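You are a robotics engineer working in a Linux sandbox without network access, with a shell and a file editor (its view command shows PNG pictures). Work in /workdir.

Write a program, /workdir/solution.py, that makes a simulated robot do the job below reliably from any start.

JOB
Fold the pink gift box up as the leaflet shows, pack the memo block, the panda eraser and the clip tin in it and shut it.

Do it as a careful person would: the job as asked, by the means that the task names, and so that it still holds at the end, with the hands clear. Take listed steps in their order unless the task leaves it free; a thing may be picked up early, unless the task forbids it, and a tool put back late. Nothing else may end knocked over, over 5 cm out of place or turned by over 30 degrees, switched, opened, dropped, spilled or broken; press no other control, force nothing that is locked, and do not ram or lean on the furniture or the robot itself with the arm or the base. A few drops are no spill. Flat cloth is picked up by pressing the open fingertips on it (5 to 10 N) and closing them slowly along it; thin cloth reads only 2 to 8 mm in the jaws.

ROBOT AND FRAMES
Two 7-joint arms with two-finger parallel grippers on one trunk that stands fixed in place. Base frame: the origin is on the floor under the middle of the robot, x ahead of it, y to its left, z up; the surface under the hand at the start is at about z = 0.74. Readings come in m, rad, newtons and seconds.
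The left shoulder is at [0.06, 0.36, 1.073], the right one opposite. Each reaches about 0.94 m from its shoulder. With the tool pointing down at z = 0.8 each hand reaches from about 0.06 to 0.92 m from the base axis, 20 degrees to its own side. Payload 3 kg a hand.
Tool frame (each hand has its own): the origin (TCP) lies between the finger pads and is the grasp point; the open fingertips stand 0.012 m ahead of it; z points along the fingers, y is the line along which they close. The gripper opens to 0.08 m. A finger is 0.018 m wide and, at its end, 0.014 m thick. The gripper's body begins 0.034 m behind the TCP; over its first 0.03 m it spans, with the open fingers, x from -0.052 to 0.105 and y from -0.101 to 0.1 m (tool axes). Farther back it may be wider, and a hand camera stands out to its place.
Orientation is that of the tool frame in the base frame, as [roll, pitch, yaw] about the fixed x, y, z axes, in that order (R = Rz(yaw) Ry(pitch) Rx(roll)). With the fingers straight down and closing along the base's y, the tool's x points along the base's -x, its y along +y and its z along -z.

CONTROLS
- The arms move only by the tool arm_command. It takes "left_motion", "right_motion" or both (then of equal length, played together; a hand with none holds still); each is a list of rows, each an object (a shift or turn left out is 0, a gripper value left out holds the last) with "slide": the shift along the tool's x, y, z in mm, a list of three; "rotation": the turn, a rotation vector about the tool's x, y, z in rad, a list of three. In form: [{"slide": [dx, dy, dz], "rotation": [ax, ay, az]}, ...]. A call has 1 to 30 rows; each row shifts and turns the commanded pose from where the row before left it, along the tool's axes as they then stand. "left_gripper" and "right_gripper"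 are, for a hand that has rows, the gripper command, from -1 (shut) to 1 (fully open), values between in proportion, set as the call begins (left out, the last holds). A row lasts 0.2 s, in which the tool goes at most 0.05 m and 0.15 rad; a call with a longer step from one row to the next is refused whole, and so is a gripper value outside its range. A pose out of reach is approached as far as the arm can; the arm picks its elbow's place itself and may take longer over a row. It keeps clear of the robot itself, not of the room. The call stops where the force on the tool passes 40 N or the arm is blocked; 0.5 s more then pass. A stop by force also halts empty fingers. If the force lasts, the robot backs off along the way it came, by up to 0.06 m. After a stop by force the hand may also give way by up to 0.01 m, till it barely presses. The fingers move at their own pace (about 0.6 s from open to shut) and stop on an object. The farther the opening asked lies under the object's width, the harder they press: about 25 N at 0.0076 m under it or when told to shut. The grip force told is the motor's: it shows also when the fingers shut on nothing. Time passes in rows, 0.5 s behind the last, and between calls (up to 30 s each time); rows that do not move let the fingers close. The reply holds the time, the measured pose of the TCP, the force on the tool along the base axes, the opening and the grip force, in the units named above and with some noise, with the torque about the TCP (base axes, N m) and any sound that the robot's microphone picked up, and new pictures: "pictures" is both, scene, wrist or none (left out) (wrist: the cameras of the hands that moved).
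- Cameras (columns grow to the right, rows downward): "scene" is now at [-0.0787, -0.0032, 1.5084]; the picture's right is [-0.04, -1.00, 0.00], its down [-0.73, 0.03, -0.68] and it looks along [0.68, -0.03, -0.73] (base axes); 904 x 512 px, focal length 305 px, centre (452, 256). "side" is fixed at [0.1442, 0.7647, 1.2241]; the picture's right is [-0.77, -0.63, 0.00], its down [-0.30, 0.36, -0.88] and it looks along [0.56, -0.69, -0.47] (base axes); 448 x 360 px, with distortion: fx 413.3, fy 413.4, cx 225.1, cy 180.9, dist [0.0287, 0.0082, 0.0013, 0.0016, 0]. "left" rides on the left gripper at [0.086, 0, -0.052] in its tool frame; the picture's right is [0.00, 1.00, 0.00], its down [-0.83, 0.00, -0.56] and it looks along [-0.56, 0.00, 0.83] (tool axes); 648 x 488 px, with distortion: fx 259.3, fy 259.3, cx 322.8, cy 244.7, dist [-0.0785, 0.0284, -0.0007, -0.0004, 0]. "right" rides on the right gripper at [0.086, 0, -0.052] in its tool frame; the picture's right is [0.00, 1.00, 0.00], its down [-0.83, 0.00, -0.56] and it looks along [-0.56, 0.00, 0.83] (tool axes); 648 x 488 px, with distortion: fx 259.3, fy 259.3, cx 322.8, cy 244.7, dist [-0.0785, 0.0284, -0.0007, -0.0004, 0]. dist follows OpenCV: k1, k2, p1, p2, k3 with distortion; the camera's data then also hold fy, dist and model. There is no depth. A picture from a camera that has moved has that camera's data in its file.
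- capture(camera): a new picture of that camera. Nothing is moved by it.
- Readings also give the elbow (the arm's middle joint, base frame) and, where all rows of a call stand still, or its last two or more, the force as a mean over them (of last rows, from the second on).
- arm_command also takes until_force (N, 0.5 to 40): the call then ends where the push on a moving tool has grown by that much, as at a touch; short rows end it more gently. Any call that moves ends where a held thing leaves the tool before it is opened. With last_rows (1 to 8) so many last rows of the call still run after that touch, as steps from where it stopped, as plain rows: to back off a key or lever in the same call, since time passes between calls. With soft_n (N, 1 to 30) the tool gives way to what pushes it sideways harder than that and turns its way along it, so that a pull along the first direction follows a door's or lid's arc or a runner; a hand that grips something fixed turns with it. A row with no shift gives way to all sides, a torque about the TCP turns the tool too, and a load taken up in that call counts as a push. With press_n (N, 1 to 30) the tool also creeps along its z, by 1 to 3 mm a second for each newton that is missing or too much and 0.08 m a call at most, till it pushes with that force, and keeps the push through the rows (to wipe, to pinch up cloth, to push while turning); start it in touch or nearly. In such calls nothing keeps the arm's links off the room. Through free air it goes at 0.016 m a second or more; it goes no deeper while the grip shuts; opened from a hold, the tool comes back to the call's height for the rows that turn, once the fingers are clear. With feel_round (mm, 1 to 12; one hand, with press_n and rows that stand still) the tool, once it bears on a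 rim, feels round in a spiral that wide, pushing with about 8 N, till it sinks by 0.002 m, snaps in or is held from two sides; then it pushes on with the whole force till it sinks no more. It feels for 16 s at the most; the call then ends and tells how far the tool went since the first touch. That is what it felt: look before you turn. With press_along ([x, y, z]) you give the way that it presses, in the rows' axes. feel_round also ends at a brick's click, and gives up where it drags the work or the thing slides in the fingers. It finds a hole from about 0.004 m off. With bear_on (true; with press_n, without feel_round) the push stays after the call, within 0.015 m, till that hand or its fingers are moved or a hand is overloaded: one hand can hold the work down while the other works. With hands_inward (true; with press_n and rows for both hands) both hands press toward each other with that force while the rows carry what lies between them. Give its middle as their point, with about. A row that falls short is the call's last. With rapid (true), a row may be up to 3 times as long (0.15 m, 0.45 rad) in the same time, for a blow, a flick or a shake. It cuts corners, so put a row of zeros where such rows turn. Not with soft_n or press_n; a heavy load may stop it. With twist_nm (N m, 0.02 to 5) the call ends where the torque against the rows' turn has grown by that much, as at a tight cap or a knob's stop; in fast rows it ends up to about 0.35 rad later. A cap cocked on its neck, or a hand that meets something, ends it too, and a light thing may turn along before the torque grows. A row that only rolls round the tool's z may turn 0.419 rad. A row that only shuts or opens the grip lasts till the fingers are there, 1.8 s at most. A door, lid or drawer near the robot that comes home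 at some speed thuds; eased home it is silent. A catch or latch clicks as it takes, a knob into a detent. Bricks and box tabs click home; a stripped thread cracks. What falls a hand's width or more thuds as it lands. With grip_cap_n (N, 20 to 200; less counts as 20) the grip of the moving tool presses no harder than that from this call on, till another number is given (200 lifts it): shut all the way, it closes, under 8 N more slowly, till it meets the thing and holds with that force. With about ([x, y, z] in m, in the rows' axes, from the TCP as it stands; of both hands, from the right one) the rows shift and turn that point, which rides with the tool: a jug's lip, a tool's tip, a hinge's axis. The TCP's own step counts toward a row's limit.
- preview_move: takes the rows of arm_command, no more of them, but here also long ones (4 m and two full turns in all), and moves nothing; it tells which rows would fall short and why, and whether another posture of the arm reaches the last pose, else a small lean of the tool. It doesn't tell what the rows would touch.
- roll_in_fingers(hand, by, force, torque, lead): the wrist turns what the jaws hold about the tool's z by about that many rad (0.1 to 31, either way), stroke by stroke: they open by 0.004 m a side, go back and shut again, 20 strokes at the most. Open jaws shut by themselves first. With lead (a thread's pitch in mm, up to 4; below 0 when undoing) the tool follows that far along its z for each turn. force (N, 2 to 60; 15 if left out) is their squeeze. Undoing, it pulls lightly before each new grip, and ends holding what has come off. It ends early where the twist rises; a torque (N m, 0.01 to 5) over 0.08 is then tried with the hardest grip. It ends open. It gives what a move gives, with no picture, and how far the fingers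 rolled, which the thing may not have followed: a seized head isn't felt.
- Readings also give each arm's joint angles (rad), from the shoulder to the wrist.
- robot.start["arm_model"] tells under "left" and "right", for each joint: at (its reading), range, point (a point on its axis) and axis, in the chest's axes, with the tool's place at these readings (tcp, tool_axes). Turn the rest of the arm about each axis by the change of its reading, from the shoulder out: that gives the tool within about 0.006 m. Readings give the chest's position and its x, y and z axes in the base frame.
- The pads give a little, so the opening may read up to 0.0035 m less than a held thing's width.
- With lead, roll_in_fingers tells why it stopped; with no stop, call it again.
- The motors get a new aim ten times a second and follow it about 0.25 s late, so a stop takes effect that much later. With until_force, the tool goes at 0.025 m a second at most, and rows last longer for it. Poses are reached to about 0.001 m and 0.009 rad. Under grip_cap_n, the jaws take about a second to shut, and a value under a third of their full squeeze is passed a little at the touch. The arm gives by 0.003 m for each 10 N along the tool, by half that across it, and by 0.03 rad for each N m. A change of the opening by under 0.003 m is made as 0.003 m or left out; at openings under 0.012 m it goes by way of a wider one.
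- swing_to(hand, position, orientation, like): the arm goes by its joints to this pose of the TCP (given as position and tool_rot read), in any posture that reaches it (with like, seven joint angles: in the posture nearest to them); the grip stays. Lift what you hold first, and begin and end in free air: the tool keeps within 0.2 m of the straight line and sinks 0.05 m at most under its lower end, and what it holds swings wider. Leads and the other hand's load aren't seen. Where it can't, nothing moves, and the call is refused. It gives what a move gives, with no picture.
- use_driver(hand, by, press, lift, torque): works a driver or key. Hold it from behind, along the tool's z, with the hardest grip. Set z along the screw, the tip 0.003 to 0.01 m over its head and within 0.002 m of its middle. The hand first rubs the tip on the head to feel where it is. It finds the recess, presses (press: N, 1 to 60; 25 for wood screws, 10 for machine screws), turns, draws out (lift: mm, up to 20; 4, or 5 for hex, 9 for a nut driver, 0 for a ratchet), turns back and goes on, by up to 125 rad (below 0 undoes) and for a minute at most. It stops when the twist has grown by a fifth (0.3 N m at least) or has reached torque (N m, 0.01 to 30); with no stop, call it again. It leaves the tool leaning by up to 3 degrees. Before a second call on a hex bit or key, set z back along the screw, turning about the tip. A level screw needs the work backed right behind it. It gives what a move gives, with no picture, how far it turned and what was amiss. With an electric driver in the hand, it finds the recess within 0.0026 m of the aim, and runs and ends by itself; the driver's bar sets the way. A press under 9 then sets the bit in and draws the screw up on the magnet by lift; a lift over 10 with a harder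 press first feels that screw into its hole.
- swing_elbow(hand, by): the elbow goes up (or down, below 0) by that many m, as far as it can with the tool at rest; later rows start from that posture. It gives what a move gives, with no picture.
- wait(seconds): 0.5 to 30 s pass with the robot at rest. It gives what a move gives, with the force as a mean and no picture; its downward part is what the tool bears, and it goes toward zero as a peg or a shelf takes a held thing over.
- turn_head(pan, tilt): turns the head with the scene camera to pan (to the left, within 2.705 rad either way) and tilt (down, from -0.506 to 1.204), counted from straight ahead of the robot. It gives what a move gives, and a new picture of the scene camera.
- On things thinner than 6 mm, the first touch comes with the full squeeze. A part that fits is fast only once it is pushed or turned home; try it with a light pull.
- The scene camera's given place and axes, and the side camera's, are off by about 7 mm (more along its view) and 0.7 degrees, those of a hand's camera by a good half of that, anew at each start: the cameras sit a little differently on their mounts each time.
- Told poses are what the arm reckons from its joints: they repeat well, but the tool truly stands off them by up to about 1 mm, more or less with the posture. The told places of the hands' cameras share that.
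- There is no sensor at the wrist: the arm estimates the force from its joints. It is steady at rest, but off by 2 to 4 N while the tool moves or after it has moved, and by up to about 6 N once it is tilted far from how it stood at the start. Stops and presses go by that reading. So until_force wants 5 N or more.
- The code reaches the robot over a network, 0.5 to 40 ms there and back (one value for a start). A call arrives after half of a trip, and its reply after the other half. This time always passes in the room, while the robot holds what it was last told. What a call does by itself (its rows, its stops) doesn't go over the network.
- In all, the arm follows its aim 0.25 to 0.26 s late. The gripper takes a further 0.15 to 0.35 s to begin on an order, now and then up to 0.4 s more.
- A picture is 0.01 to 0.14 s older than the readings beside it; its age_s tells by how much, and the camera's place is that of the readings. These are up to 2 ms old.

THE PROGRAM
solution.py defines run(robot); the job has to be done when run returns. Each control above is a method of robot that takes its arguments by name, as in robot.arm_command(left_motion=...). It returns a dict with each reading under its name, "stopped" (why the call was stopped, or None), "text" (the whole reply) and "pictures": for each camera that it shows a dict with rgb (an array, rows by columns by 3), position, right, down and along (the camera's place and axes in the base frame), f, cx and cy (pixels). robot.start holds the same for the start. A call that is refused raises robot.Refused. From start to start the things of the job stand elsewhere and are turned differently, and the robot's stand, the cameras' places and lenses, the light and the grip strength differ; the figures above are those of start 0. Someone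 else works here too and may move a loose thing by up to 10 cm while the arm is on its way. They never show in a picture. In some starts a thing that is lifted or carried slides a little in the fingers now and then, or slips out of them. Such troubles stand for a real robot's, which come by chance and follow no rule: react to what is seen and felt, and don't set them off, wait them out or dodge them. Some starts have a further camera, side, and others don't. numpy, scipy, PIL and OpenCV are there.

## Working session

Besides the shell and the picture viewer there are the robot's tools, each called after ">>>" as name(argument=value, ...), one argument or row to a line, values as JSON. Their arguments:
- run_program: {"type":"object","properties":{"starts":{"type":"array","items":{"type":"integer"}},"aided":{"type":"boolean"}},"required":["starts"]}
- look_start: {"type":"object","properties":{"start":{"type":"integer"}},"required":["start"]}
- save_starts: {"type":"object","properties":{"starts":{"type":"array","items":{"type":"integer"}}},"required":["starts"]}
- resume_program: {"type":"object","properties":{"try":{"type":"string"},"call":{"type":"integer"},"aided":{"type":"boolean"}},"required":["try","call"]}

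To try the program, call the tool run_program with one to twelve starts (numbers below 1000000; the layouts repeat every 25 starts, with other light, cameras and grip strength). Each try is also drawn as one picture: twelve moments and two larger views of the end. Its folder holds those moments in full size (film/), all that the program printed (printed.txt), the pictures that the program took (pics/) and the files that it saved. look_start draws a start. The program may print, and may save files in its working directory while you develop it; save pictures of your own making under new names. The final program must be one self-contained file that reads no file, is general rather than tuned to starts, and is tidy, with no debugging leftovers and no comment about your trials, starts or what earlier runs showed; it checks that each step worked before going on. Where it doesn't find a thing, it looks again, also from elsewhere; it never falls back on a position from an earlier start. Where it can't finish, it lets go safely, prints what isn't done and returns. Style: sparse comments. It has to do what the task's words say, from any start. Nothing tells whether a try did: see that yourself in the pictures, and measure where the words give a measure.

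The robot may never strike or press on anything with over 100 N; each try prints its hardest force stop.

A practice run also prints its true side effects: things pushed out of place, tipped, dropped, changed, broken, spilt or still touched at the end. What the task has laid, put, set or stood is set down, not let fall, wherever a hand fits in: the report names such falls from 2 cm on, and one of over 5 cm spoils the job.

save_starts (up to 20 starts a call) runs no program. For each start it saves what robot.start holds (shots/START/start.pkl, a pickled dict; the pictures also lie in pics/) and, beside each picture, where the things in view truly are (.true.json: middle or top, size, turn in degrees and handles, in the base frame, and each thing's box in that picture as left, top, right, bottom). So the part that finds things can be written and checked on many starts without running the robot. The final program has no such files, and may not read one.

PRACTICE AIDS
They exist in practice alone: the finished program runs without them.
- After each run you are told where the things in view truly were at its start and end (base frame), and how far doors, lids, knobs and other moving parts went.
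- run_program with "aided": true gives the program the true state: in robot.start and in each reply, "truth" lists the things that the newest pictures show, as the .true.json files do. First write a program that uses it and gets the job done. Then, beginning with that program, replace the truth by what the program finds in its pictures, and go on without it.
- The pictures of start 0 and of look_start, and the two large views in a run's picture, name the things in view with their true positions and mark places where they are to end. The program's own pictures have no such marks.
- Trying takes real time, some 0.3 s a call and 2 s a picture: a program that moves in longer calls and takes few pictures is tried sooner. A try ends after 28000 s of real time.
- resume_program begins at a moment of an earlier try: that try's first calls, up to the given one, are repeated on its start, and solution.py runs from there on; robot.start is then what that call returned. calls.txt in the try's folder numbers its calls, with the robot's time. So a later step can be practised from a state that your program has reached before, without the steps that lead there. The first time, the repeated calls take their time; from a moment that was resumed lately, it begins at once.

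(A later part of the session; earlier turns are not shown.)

View /workdir/pics/all_scene.png

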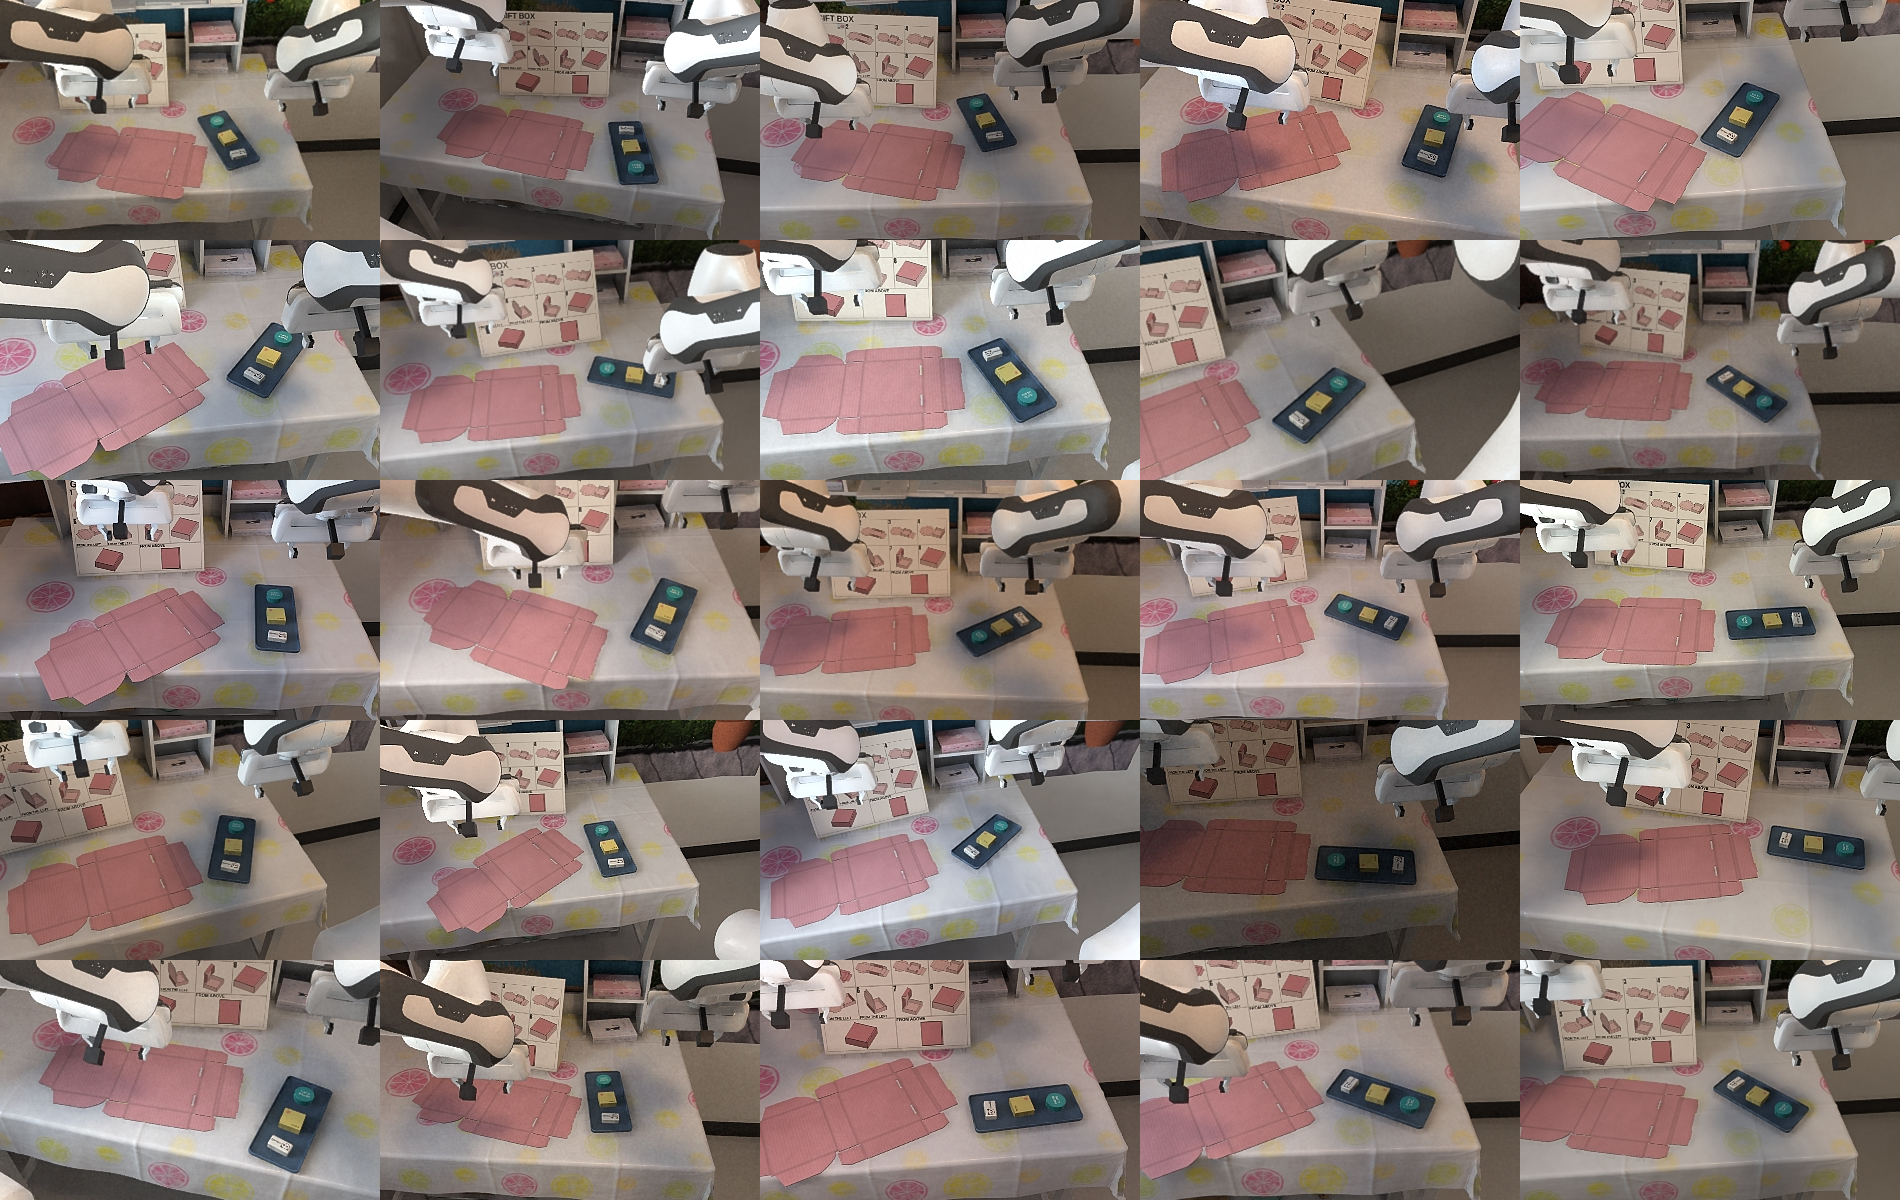

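View /workdir/pics/all_left.png

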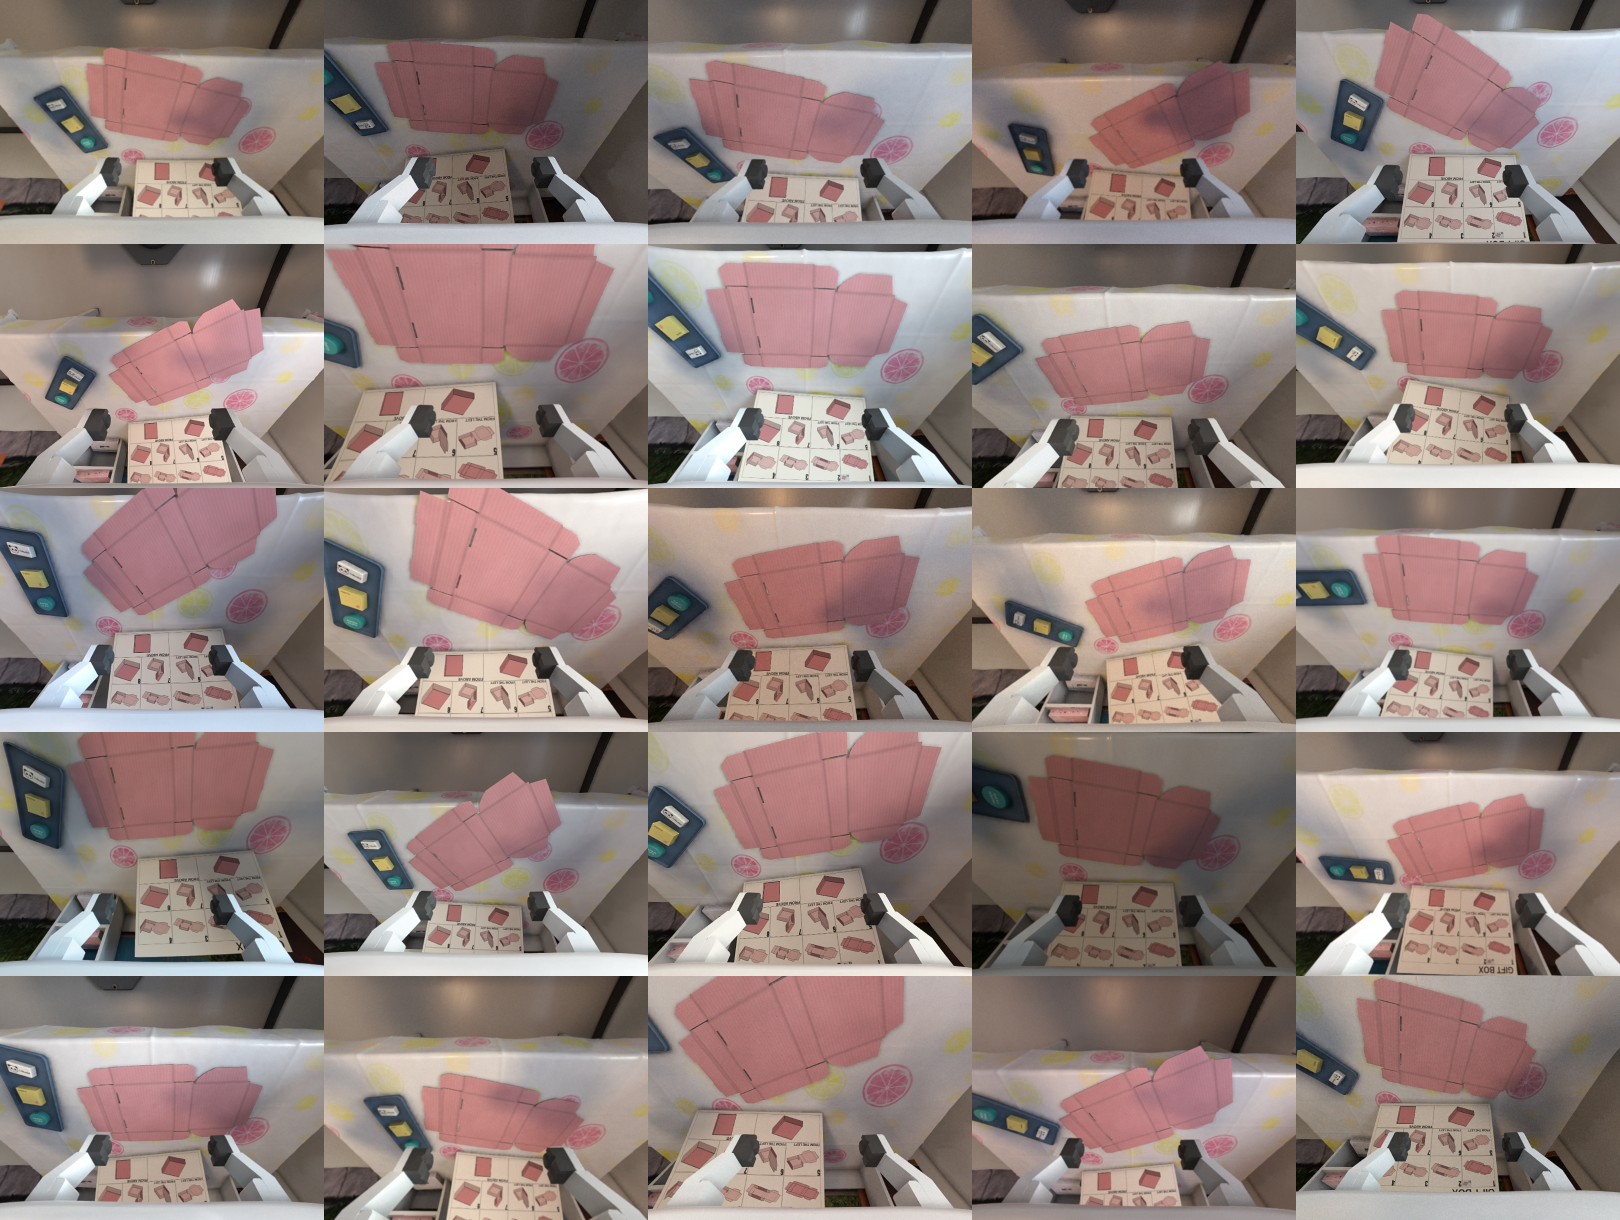

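```bash
cd /workdir; cat shots/24/pics/*.true.json | python3 -c "
import sys,re
s=sys.stdin.read()
print(re.findall(r'\{\"name\": \"gift box leaflet.*?\}',s))"
mkdir -p dev; cat > dev/base0.py <<'E'
import numpy as np, cv2, json, pickle
from scipy.spatial.transform import Rotation as Rot
H=('left','right')
def pose(r,h): return np.array(r[h+'_position'],float), Rot.from_euler('xyz',r[h+'_tool_rot']).as_matrix()
DOWN=np.array([[-1.,0,0],[0,1,0],[0,0,-1]])
def rz(a): return Rot.from_rotvec([0,0,np.radians(a)]).as_matrix()
def ry(a): return Rot.from_rotvec([0,np.radians(a),0]).as_matrix()
def rx(a): return Rot.from_rotvec([np.radians(a),0,0]).as_matrix()
class B:
    def __init__(s,robot):
        s.robot=robot; s.r=robot.start
    def go(s,h,p,R,grip=None,**kw):
        p0,R0=pose(s.r,h); p=np.array(p,float)
        rv=Rot.from_matrix(R0.T@R).as_rotvec()
        n=int(max(1,np.ceil(np.linalg.norm(p-p0)/0.04),np.ceil(np.linalg.norm(rv)/0.13)))
        rows=[]
        for i in range(n):
            Ri=R0@Rot.from_rotvec(rv*i/n).as_matrix()
            rows.append(dict(slide=list(Ri.T@(p-p0)/n*1000),rotation=list(rv/n)))
        a={h+'_motion':rows}
        if grip is not None: a[h+'_gripper']=grip
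        s.r=s.robot.arm_command(**a,**kw)
        q,Q=pose(s.r,h)
        print(h,np.round(p,4),'err',np.round((q-p)*1000,1),np.round(Rot.from_matrix(Q@R.T).as_rotvec(),3),s.r['stopped'],s.r[h+'_force'])
        return s.r
E
cat dev/base0.py > solution.py; cat >> solution.py <<'E'
def run(robot):
    b=B(robot)
    print(robot.start.get('truth'))
    b.go('left',[0.72,0.12,0.96],ry(-25)@DOWN,pictures='wrist')
    print(b.r['text']); print(b.r.get('truth'))
    b.go('left',[0.78,0.06,0.95],ry(-25)@DOWN,pictures='wrist')
    b.go('left',[0.78,0.2,0.95],ry(-25)@DOWN,pictures='wrist')
    b.go('left',[0.78,0.06,0.88],ry(-25)@DOWN,pictures='wrist')
    b.go('left',[0.78,0.2,0.88],ry(-25)@DOWN,pictures='wrist')
    for p in ([0.62,0.15,0.98],[0.62,0.0,0.85],[0.64,0.15,0.85],[0.68,0.32,0.85]):
        b.go('left',p,rz(-13)@ry(30)@DOWN,pictures='wrist')
    print(b.r.get('truth'))
    b.go('left',[0.5,0.4,1.0],DOWN)
    b.go('right',[0.62,-0.1,0.9],rz(90)@ry(-60)@DOWN)
    b.go('left',[0.62,0.1,0.95],DOWN,pictures='both')
E
```

```text
['{"name": "gift box leaflet", "centre": [0.94, 0.162, 0.873], "size": [0.42, 0.193, 0.265], "yaw": -90.0, "tilt": 0, "foot_top_z": [0.74, 1.005], "box": [139, 254, 409, 431]}', '{"name": "gift box leaflet", "centre": [0.94, 0.162, 0.873], "size": [0.42, 0.193, 0.265], "yaw": -90.0, "tilt": 0, "foot_top_z": [0.74, 1.005], "box": [421, 322, 662, 479]}', '{"name": "gift box leaflet", "centre": [0.94, 0.162, 0.873], "size": [0.42, 0.193, 0.265], "yaw": -90.0, "tilt": 0, "foot_top_z": [0.74, 1.005], "box": [294, 116, 437, 221]}', '{"name": "gift box leaflet", "centre": [0.94, 0.162, 0.873], "size": [0.42, 0.193, 0.265], "yaw": -90.0, "tilt": 0, "foot_top_z": [0.74, 1.005], "box": [19, 76, 222, 231]}']
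```

>>> run_program(
  starts=[0],
  aided=true,
)

```text
start 0: the program ran to its end; ended at 21 s after 12 calls; force stops 0; side effects: none; picture: runs/003_start0/film.png
truly, at the start (base frame, m): pink gift box middle [0.591, 0.111, 0.741], turned -13.0 degrees; memo block middle [0.663, -0.159, 0.753], turned 112.0 degrees; pink gift box inside top [0.591, 0.113, 0.743], turned -13.0 degrees; panda eraser middle [0.587, -0.185, 0.752], turned 103.0 degrees; clip tin middle [0.746, -0.131, 0.753], turned 109.0 degrees; pink gift box left side middle [0.478, 0.136, 0.741], turned to 0.0 degrees (shut 90.0, open 0.0); pink gift box left back ear middle [0.501, 0.239, 0.741], turned to 0.0 degrees (shut 90.0, open 0.0); blue present tray middle [0.67, -0.157, 0.746], turned 19.0 degrees; pink gift box back wall middle [0.614, 0.215, 0.741], turned to -0.0 degrees (shut 90.0, open 0.0); pink gift box left front ear middle [0.454, 0.031, 0.741], turned to -0.0 degrees (shut 90.0, open 0.0); pink gift box front wall middle [0.568, 0.007, 0.741], turned to -0.0 degrees (shut 90.0, open 0.0); pink gift box left lid wing middle [0.533, 0.339, 0.741], turned to 0.0 degrees (shut 90.0, open 0.0); pink gift box wall top middle [0.562, -0.02, 0.741], turned to -0.0 degrees (shut 90.0, open 0.0); pink gift box inner wall middle [0.556, -0.047, 0.741], turned to 0.0 degrees (shut 90.0, open 0.0); pink gift box lid middle [0.636, 0.313, 0.741], turned to 0.0 degrees (shut 90.0, open 0.0); pink gift box right side middle [0.704, 0.086, 0.741], turned to 0.0 degrees (shut 90.0, open 0.0)
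truly, at the end (base frame, m): pink gift box middle [0.591, 0.111, 0.741], turned -13.0 degrees; memo block middle [0.663, -0.159, 0.753], turned 112.0 degrees; pink gift box inside top [0.591, 0.113, 0.743], turned -13.0 degrees; panda eraser middle [0.587, -0.185, 0.752], turned 103.0 degrees; clip tin middle [0.746, -0.131, 0.753], turned 109.0 degrees; blue present tray middle [0.67, -0.157, 0.746], turned 19.0 degrees; pink gift box inner wall middle [0.556, -0.047, 0.741], turned to 0.0 degrees (shut 90.0, open 0.0); pink gift box wall top middle [0.562, -0.02, 0.741], turned to -0.0 degrees (shut 90.0, open 0.0); pink gift box right front ear middle [0.681, -0.019, 0.741], turned to -0.0 degrees (shut 90.0, open 0.0); pink gift box front wall middle [0.568, 0.007, 0.741], turned to -0.0 degrees (shut 90.0, open 0.0); pink gift box right side middle [0.704, 0.086, 0.741], turned to 0.0 degrees (shut 90.0, open 0.0); pink gift box back wall middle [0.614, 0.215, 0.741], turned to -0.0 degrees (shut 90.0, open 0.0); pink gift box right back ear middle [0.727, 0.189, 0.741], turned to 0.0 degrees (shut 90.0, open 0.0); pink gift box left side middle [0.478, 0.136, 0.741], turned to 0.0 degrees (shut 90.0, open 0.0); pink gift box left front ear middle [0.454, 0.031, 0.741], turned to -0.0 degrees (shut 90.0, open 0.0); pink gift box left back ear middle [0.501, 0.239, 0.741], turned to 0.0 degrees (shut 90.0, open 0.0)
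truly, parts that move: pink gift box left side turns from 90 (shut) to 0 (open) degrees: 0 at the start, 0 to 0 on the way, 0 at the end; pink gift box left back ear turns from 90 (shut) to 0 (open) degrees: 0 at the start, 0 to 0 on the way, 0 at the end; pink gift box back wall turns from 90 (shut) to 0 (open) degrees: -0 at the start, -0 to -0 on the way, -0 at the end; pink gift box left front ear turns from 90 (shut) to 0 (open) degrees: -0 at the start, -0 to -0 on the way, -0 at the end; pink gift box front wall turns from 90 (shut) to 0 (open) degrees: -0 at the start, -0 to -0 on the way, -0 at the end; pink gift box left lid wing turns from 90 (shut) to 0 (open) degrees: 0 at the start, 0 to 0 on the way, 0 at the end; pink gift box wall top turns from 90 (shut) to 0 (open) degrees: -0 at the start, -0 to -0 on the way, -0 at the end; pink gift box inner wall turns from 90 (shut) to 0 (open) degrees: 0 at the start, 0 to 0 on the way, 0 at the end
ize': [0.049, 0.049, 0.018], 'yaw': 109.0, 'tilt': 0, 'foot_top_z': [0.744, 0.762]}, {'name': 'pink gift box lid', 'centre': [0.636, 0.313, 0.741], 'moves': 'turns', 'axis': [0.98, -0.22, 0.0], 'pivot': [0.619, 0.238, 0.741], 'now': 0.0, 'shut_open': [90.0, 0.0]}, {'name': 'pink gift box right lid wing', 'centre': [0.74, 0.293, 0.741], 'handles': [[0.756, 0.301, 0.741]], 'moves': 'turns', 'axis': [-0.22, -0.98, 0.0], 'pivot': [0.721, 0.294, 0.741], 'now': 0.0, 'shut_open': [90.0, 0.0]}, {'name': 'pink gift box lid flap', 'centre': [0.657, 0.407, 0.741], 'handles': [[0.66, 0.42, 0.741]], 'moves': 'turns', 'axis': [0.98, -0.22, 0.0], 'pivot': [0.653, 0.388, 0.741], 'now': 0.0, 'shut_open': [90.0, 0.0]}, {'name': 'pink gift box back wall', 'centre': [0.614, 0.215, 0.741], 'moves': 'turns', 'axis': [0.98, -0.22, 0.0], 'pivot':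 [0.609, 0.191, 0.741], 'now': -0.0, 'shut_open': [90.0, 0.0]}, {'name': 'pink gift box right back ear', 'centre': [0.727, 0.189, 0.741], 'handles': [[0.728, 0.21, 0.741]], 'moves': 'turns', 'axis': [0.98, -0.22, 0.0], 'pivot': [0.722, 0.162, 0.741], 'now': 0.0, 'shut_open': [90.0, 0.0]}, {'name': 'pink gift box left lid wing', 'centre': [0.533, 0.339, 0.741], 'handles': [[0.522, 0.353, 0.741]], 'moves': 'turns', 'axis': [0.22, 0.98, 0.0], 'pivot': [0.551, 0.332, 0.741], 'now': 0.0, 'shut_open': [90.0, 0.0]}, {'name': 'pink gift box left back ear', 'centre': [0.501, 0.239, 0.741], 'handles': [[0.515, 0.258, 0.741]], 'moves': 'turns', 'axis': [0.98, -0.22, 0.0], 'pivot': [0.494, 0.213, 0.741], 'now': 0.0, 'shut_open': [90.0, 0.0]}, {'name': 'pink gift box right side', 'centre': [0.704, 0.086, 0.741], 'moves': 'turns', 'axis': [-0.22, -0.98, 0.0], 'pivot': [0.68, 0.091, 0.741], 'now': 0.0, 'shut_open': [90.0, 0.0]}, {'name': 'gift box leaflet', 'centre': [0.955, 0.256, 0.873], 'size': [0.42, 0.193, 0.265], 'yaw': -90.0, 'tilt': 0, 'foot_top_z': [0.74, 1.005]}, {'name': 'pink gift box left side', 'centre': [0.478, 0.136, 0.741], 'moves': 'turns', 'axis': [0.22, 0.98, 0.0], 'pivot': [0.502, 0.131, 0.741], 'now': 0.0, 'shut_open': [90.0, 0.0]}, {'name': 'blue present tray', 'centre': [0.67, -0.157, 0.746], 'size': [0.27, 0.12, 0.012], 'yaw': 19.0, 'tilt': 0, 'foot_top_z': [0.74, 0.752]}]
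left [0.5 0.4 1. ] err [-1.   0.  -2.3] [ 0.002 -0.007  0.001] None [0.7, 1.4, 0.2]
right [ 0.62 -0.1   0.9 ] err [-0.4  0.2  0.2] [-0.    -0.001  0.004] None [2.0, -1.4, -0.8]
left [0.62 0.1  0.95] err [1.5 0.1 1.7] [0.    0.002 0.004] None [-0.1, 0.8, -1.6]
```

```bash
cd /workdir; ls -R runs/003_start0; cat runs/003_start0/calls.txt | cut -c1-200; grep -v "^\[{" runs/003_start0/printed.txt | cut -c1-200; python3 - <<'E'
import cv2,glob,numpy as np
fs=sorted(glob.glob('runs/003_start0/pics/*left.png'))
print(fs)
ims=[cv2.rotate(cv2.imread(f),cv2.ROTATE_180) for f in fs[1:5]]
cv2.imwrite('pics/a.png',np.vstack([np.hstack(ims[:2]),np.hstack(ims[2:4])]))
E
```

```text
runs/003_start0:
calls.txt
film
film.png
pics
printed.txt
solution.py

runs/003_start0/film:
00_0s.png
01_0s.png
02_6s.png
03_6s.png
04_11s.png
05_11s.png
06_19s.png
07_19s.png
08_21s.png
09_21s.png
10_21s.png
11_21s.png

runs/003_start0/pics:
000_left.json
000_left.png
000_right.json
000_right.png
000_scene.json
000_scene.png
000_side.json
000_side.png
001_left.json
001_left.png
002_left.json
002_left.png
003_left.json
003_left.png
004_left.json
004_left.png
006_left.json
006_left.png
007_left.json
007_left.png
008_left.json
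008_left.png
010_left.json
010_left.png
011_left.json
011_left.png
015_left.json
015_left.png
015_scene.json
015_scene.png
1 2.0 s arm_command
2 3.1 s arm_command
3 4.4 s arm_command
4 5.7 s arm_command
5 7.0 s arm_command
6 9.3 s arm_command
7 10.8 s arm_command
8 12.1 s arm_command
9 13.6 s arm_command
10 15.6 s arm_command
11 19.1 s arm_command
12 21.4 s arm_command
left [0.72 0.12 0.96] err [-0.2  0.   0.1] [ 0.004  0.007 -0.002] None [-0.5, 1.6, -0.2]
time: 2.0
left_position: [0.7198, 0.12, 0.9601]
left_tool_rot: [3.137, 0.429, 3.138]
left_force: [-0.5, 1.6, -0.2]
left_wrist_torque: [-0.23, 0.04, 0.12]
left_gripper_width: 0.08
left_gripper_force: 0.0
left_joint angles: [0.344, 0.436, 0.009, 1.895, -0.367, 0.431, 0.654]
left_elbow: [0.2561, 0.2889, 1.3239]
right_position: [0.5245, -0.3119, 1.0025]
right_tool_rot: [3.14, -0.002, 3.142]
right_force: [-0.7, -0.6, 0.3]
right_wrist_torque: [0.13, -0.01, 0.14]
right_gripper_width: 0.08
right_gripper_force: 0.1
right_joint angles: [0.021, -0.148, 0.082, 2.431, 0.017, 0.86, 0.091]
right_elbow: [0.0941, -0.3529, 1.398]
left joints allow a turn about the tool's z of: [4.712, -2.269]
chest position: [-0.0004, -0.0003, 1.0729]
chest axes: [[1.0, 0.0, 0.0002], [0.0, 1.0, 0.0001], [-0.0002, -0.0001, 1.0]]
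head pan, tilt: [-0.038, 0.819]
left [0.78 0.06 0.95] err [0.1 0.2 0.6] [-0.003 -0.005  0.002] None [-0.4, 2.4, -0.5]
left [0.78 0.2  0.95] err [ 0.  -0.1  0.1] [ 0.001 -0.004 -0.005] None [0.0, 0.3, 0.8]
left [0.78 0.06 0.88] err [0.4 0.7 0.1] [0.001 0.001 0.004] None [1.9, 2.4, -1.0]
left [0.78 0.2  0.88] err [-0.3 -2.  -0.5] [-0.001  0.    -0.001] None [-0.3, 1.3, -0.3]
left [0.62 0.15 0.98] err [0.5 1.6 0. ] [-0.     0.    -0.001] None [-2.2, 1.6, 2.1]
left [0.62 0.   0.85] err [ 0.7 -0.3  0. ] [ 0.003  0.001 -0.001] None [0.4, 1.3, 0.7]
left [0.64 0.15 0.85] err [-1.2  0.8 -0.3] [-0.005  0.001  0.006] None [0.5, 0.9, -0.2]
left [0.68 0.32 0.85] err [ 1.  -1.2  0.3] [ 0.     0.002 -0.003] None [-0.9, 0.6, 0.1]
left [0.5 0.4 1. ] err [-1.   0.  -2.3] [ 0.002 -0.007  0.001] None [0.7, 1.4, 0.2]
right [ 0.62 -0.1   0.9 ] err [-0.4  0.2  0.2] [-0.    -0.001  0.004] None [2.0, -1.4, -0.8]
left [0.62 0.1  0.95] err [1.5 0.1 1.7] [0.    0.002 0.004] None [-0.1, 0.8, -1.6]
['runs/003_start0/pics/000_left.png', 'runs/003_start0/pics/001_left.png', 'runs/003_start0/pics/002_left.png', 'runs/003_start0/pics/003_left.png', 'runs/003_start0/pics/004_left.png', 'runs/003_start0/pics/006_left.png', 'runs/003_start0/pics/007_left.png', 'runs/003_start0/pics/008_left.png', 'runs/003_start0/pics/010_left.png', 'runs/003_start0/pics/011_left.png', 'runs/003_start0/pics/015_left.png']
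```

View /workdir/pics/a.png

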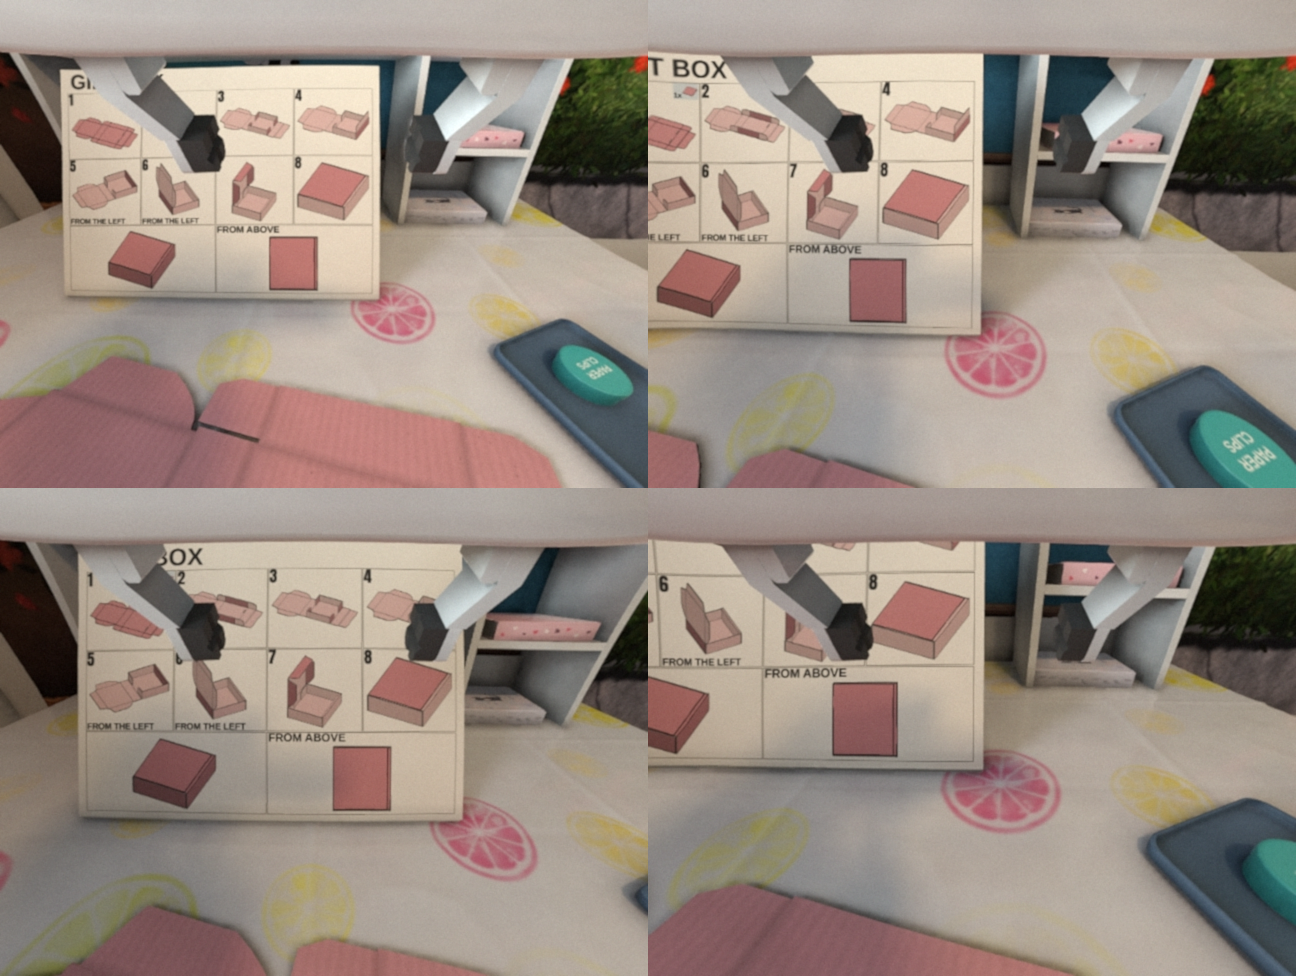

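View /workdir/runs/003_start0/film.png

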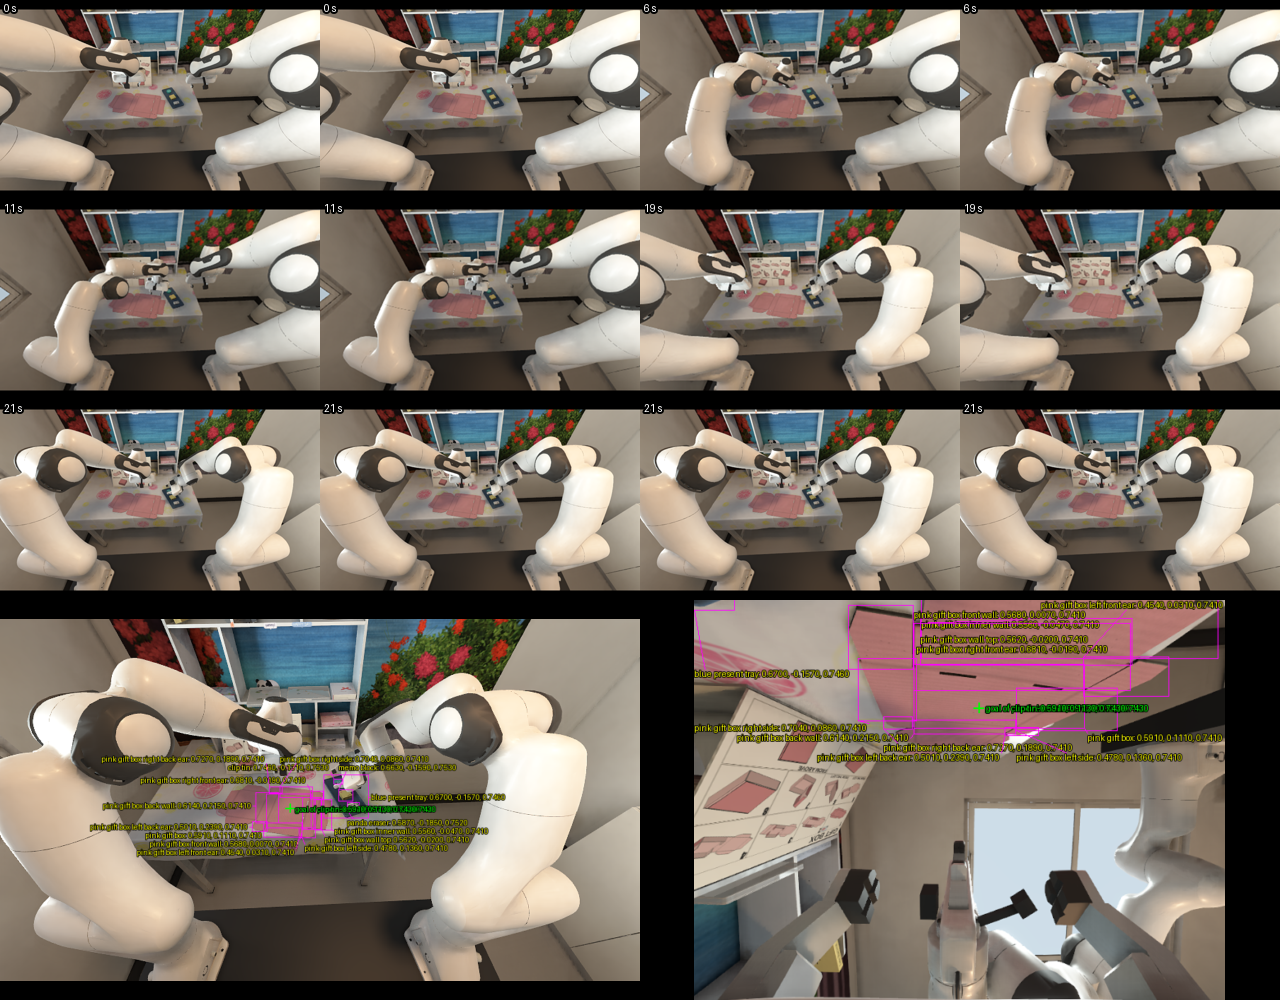

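```bash
cd /workdir; python3 - <<'E'
import cv2,glob,numpy as np,json
fs=sorted(glob.glob('runs/003_start0/pics/*left.png'))
ims=[cv2.rotate(cv2.imread(f),cv2.ROTATE_180) for f in fs[1:5]]
a=cv2.resize(ims[1][50:250,0:340],None,fx=4,fy=4,interpolation=cv2.INTER_CUBIC)
b=cv2.resize(ims[2][70:250,80:420],None,fx=4,fy=4,interpolation=cv2.INTER_CUBIC)
cv2.imwrite('pics/a.png',np.vstack([a,b]))
def proj(c,P):
    d=P-np.array(c['position']); x=d@c['right']; y=d@c['down']; z=d@c['along']
    x=x/z;y=y/z
    k1,k2,p1,p2,k3=c.get('dist',[0]*5); r2=x*x+y*y; g=1+k1*r2+k2*r2*r2
    xd=x*g+2*p1*x*y+p2*(r2+2*x*x); yd=y*g+p1*(r2+2*y*y)+2*p2*x*y
    return c['f']*xd+c['cx'],c.get('fy',c['f'])*yd+c['cy']
yaw=np.radians(-12.6); ex=np.array([np.cos(yaw),np.sin(yaw),0]); ey=np.array([-np.sin(yaw),np.cos(yaw),0])
for i,f in enumerate(fs[6:10]):
    c=json.load(open(f[:-3]+'json')); im=cv2.imread(f)
    # columns: -v (right), rows: -u
    S=3
    V,U=np.meshgrid(350-np.arange(550*S)/S,160-np.arange(320*S)/S)
    P=np.array([0.591,0.111,0.743])+U[...,None]*ex/1000+V[...,None]*ey/1000
    x,y=proj(c,P)
    o=cv2.remap(im,x.astype('f4'),y.astype('f4'),cv2.INTER_CUBIC)
    for v in range(-200,351,50):
        cv2.putText(o,str(v),(int((350-v)*S),15),0,.5,(0,0,0)); cv2.line(o,(int((350-v)*S),0),(int((350-v)*S),25),(0,0,0))
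    for u in range(-150,151,50):
        cv2.putText(o,str(u),(0,int((160-u)*S)),0,.5,(0,0,0)); cv2.line(o,(0,int((160-u)*S)),(25,int((160-u)*S)),(0,0,0))
    cv2.imwrite(f'pics/rect{i}.png',o)
E
```

```text
(no output)
```

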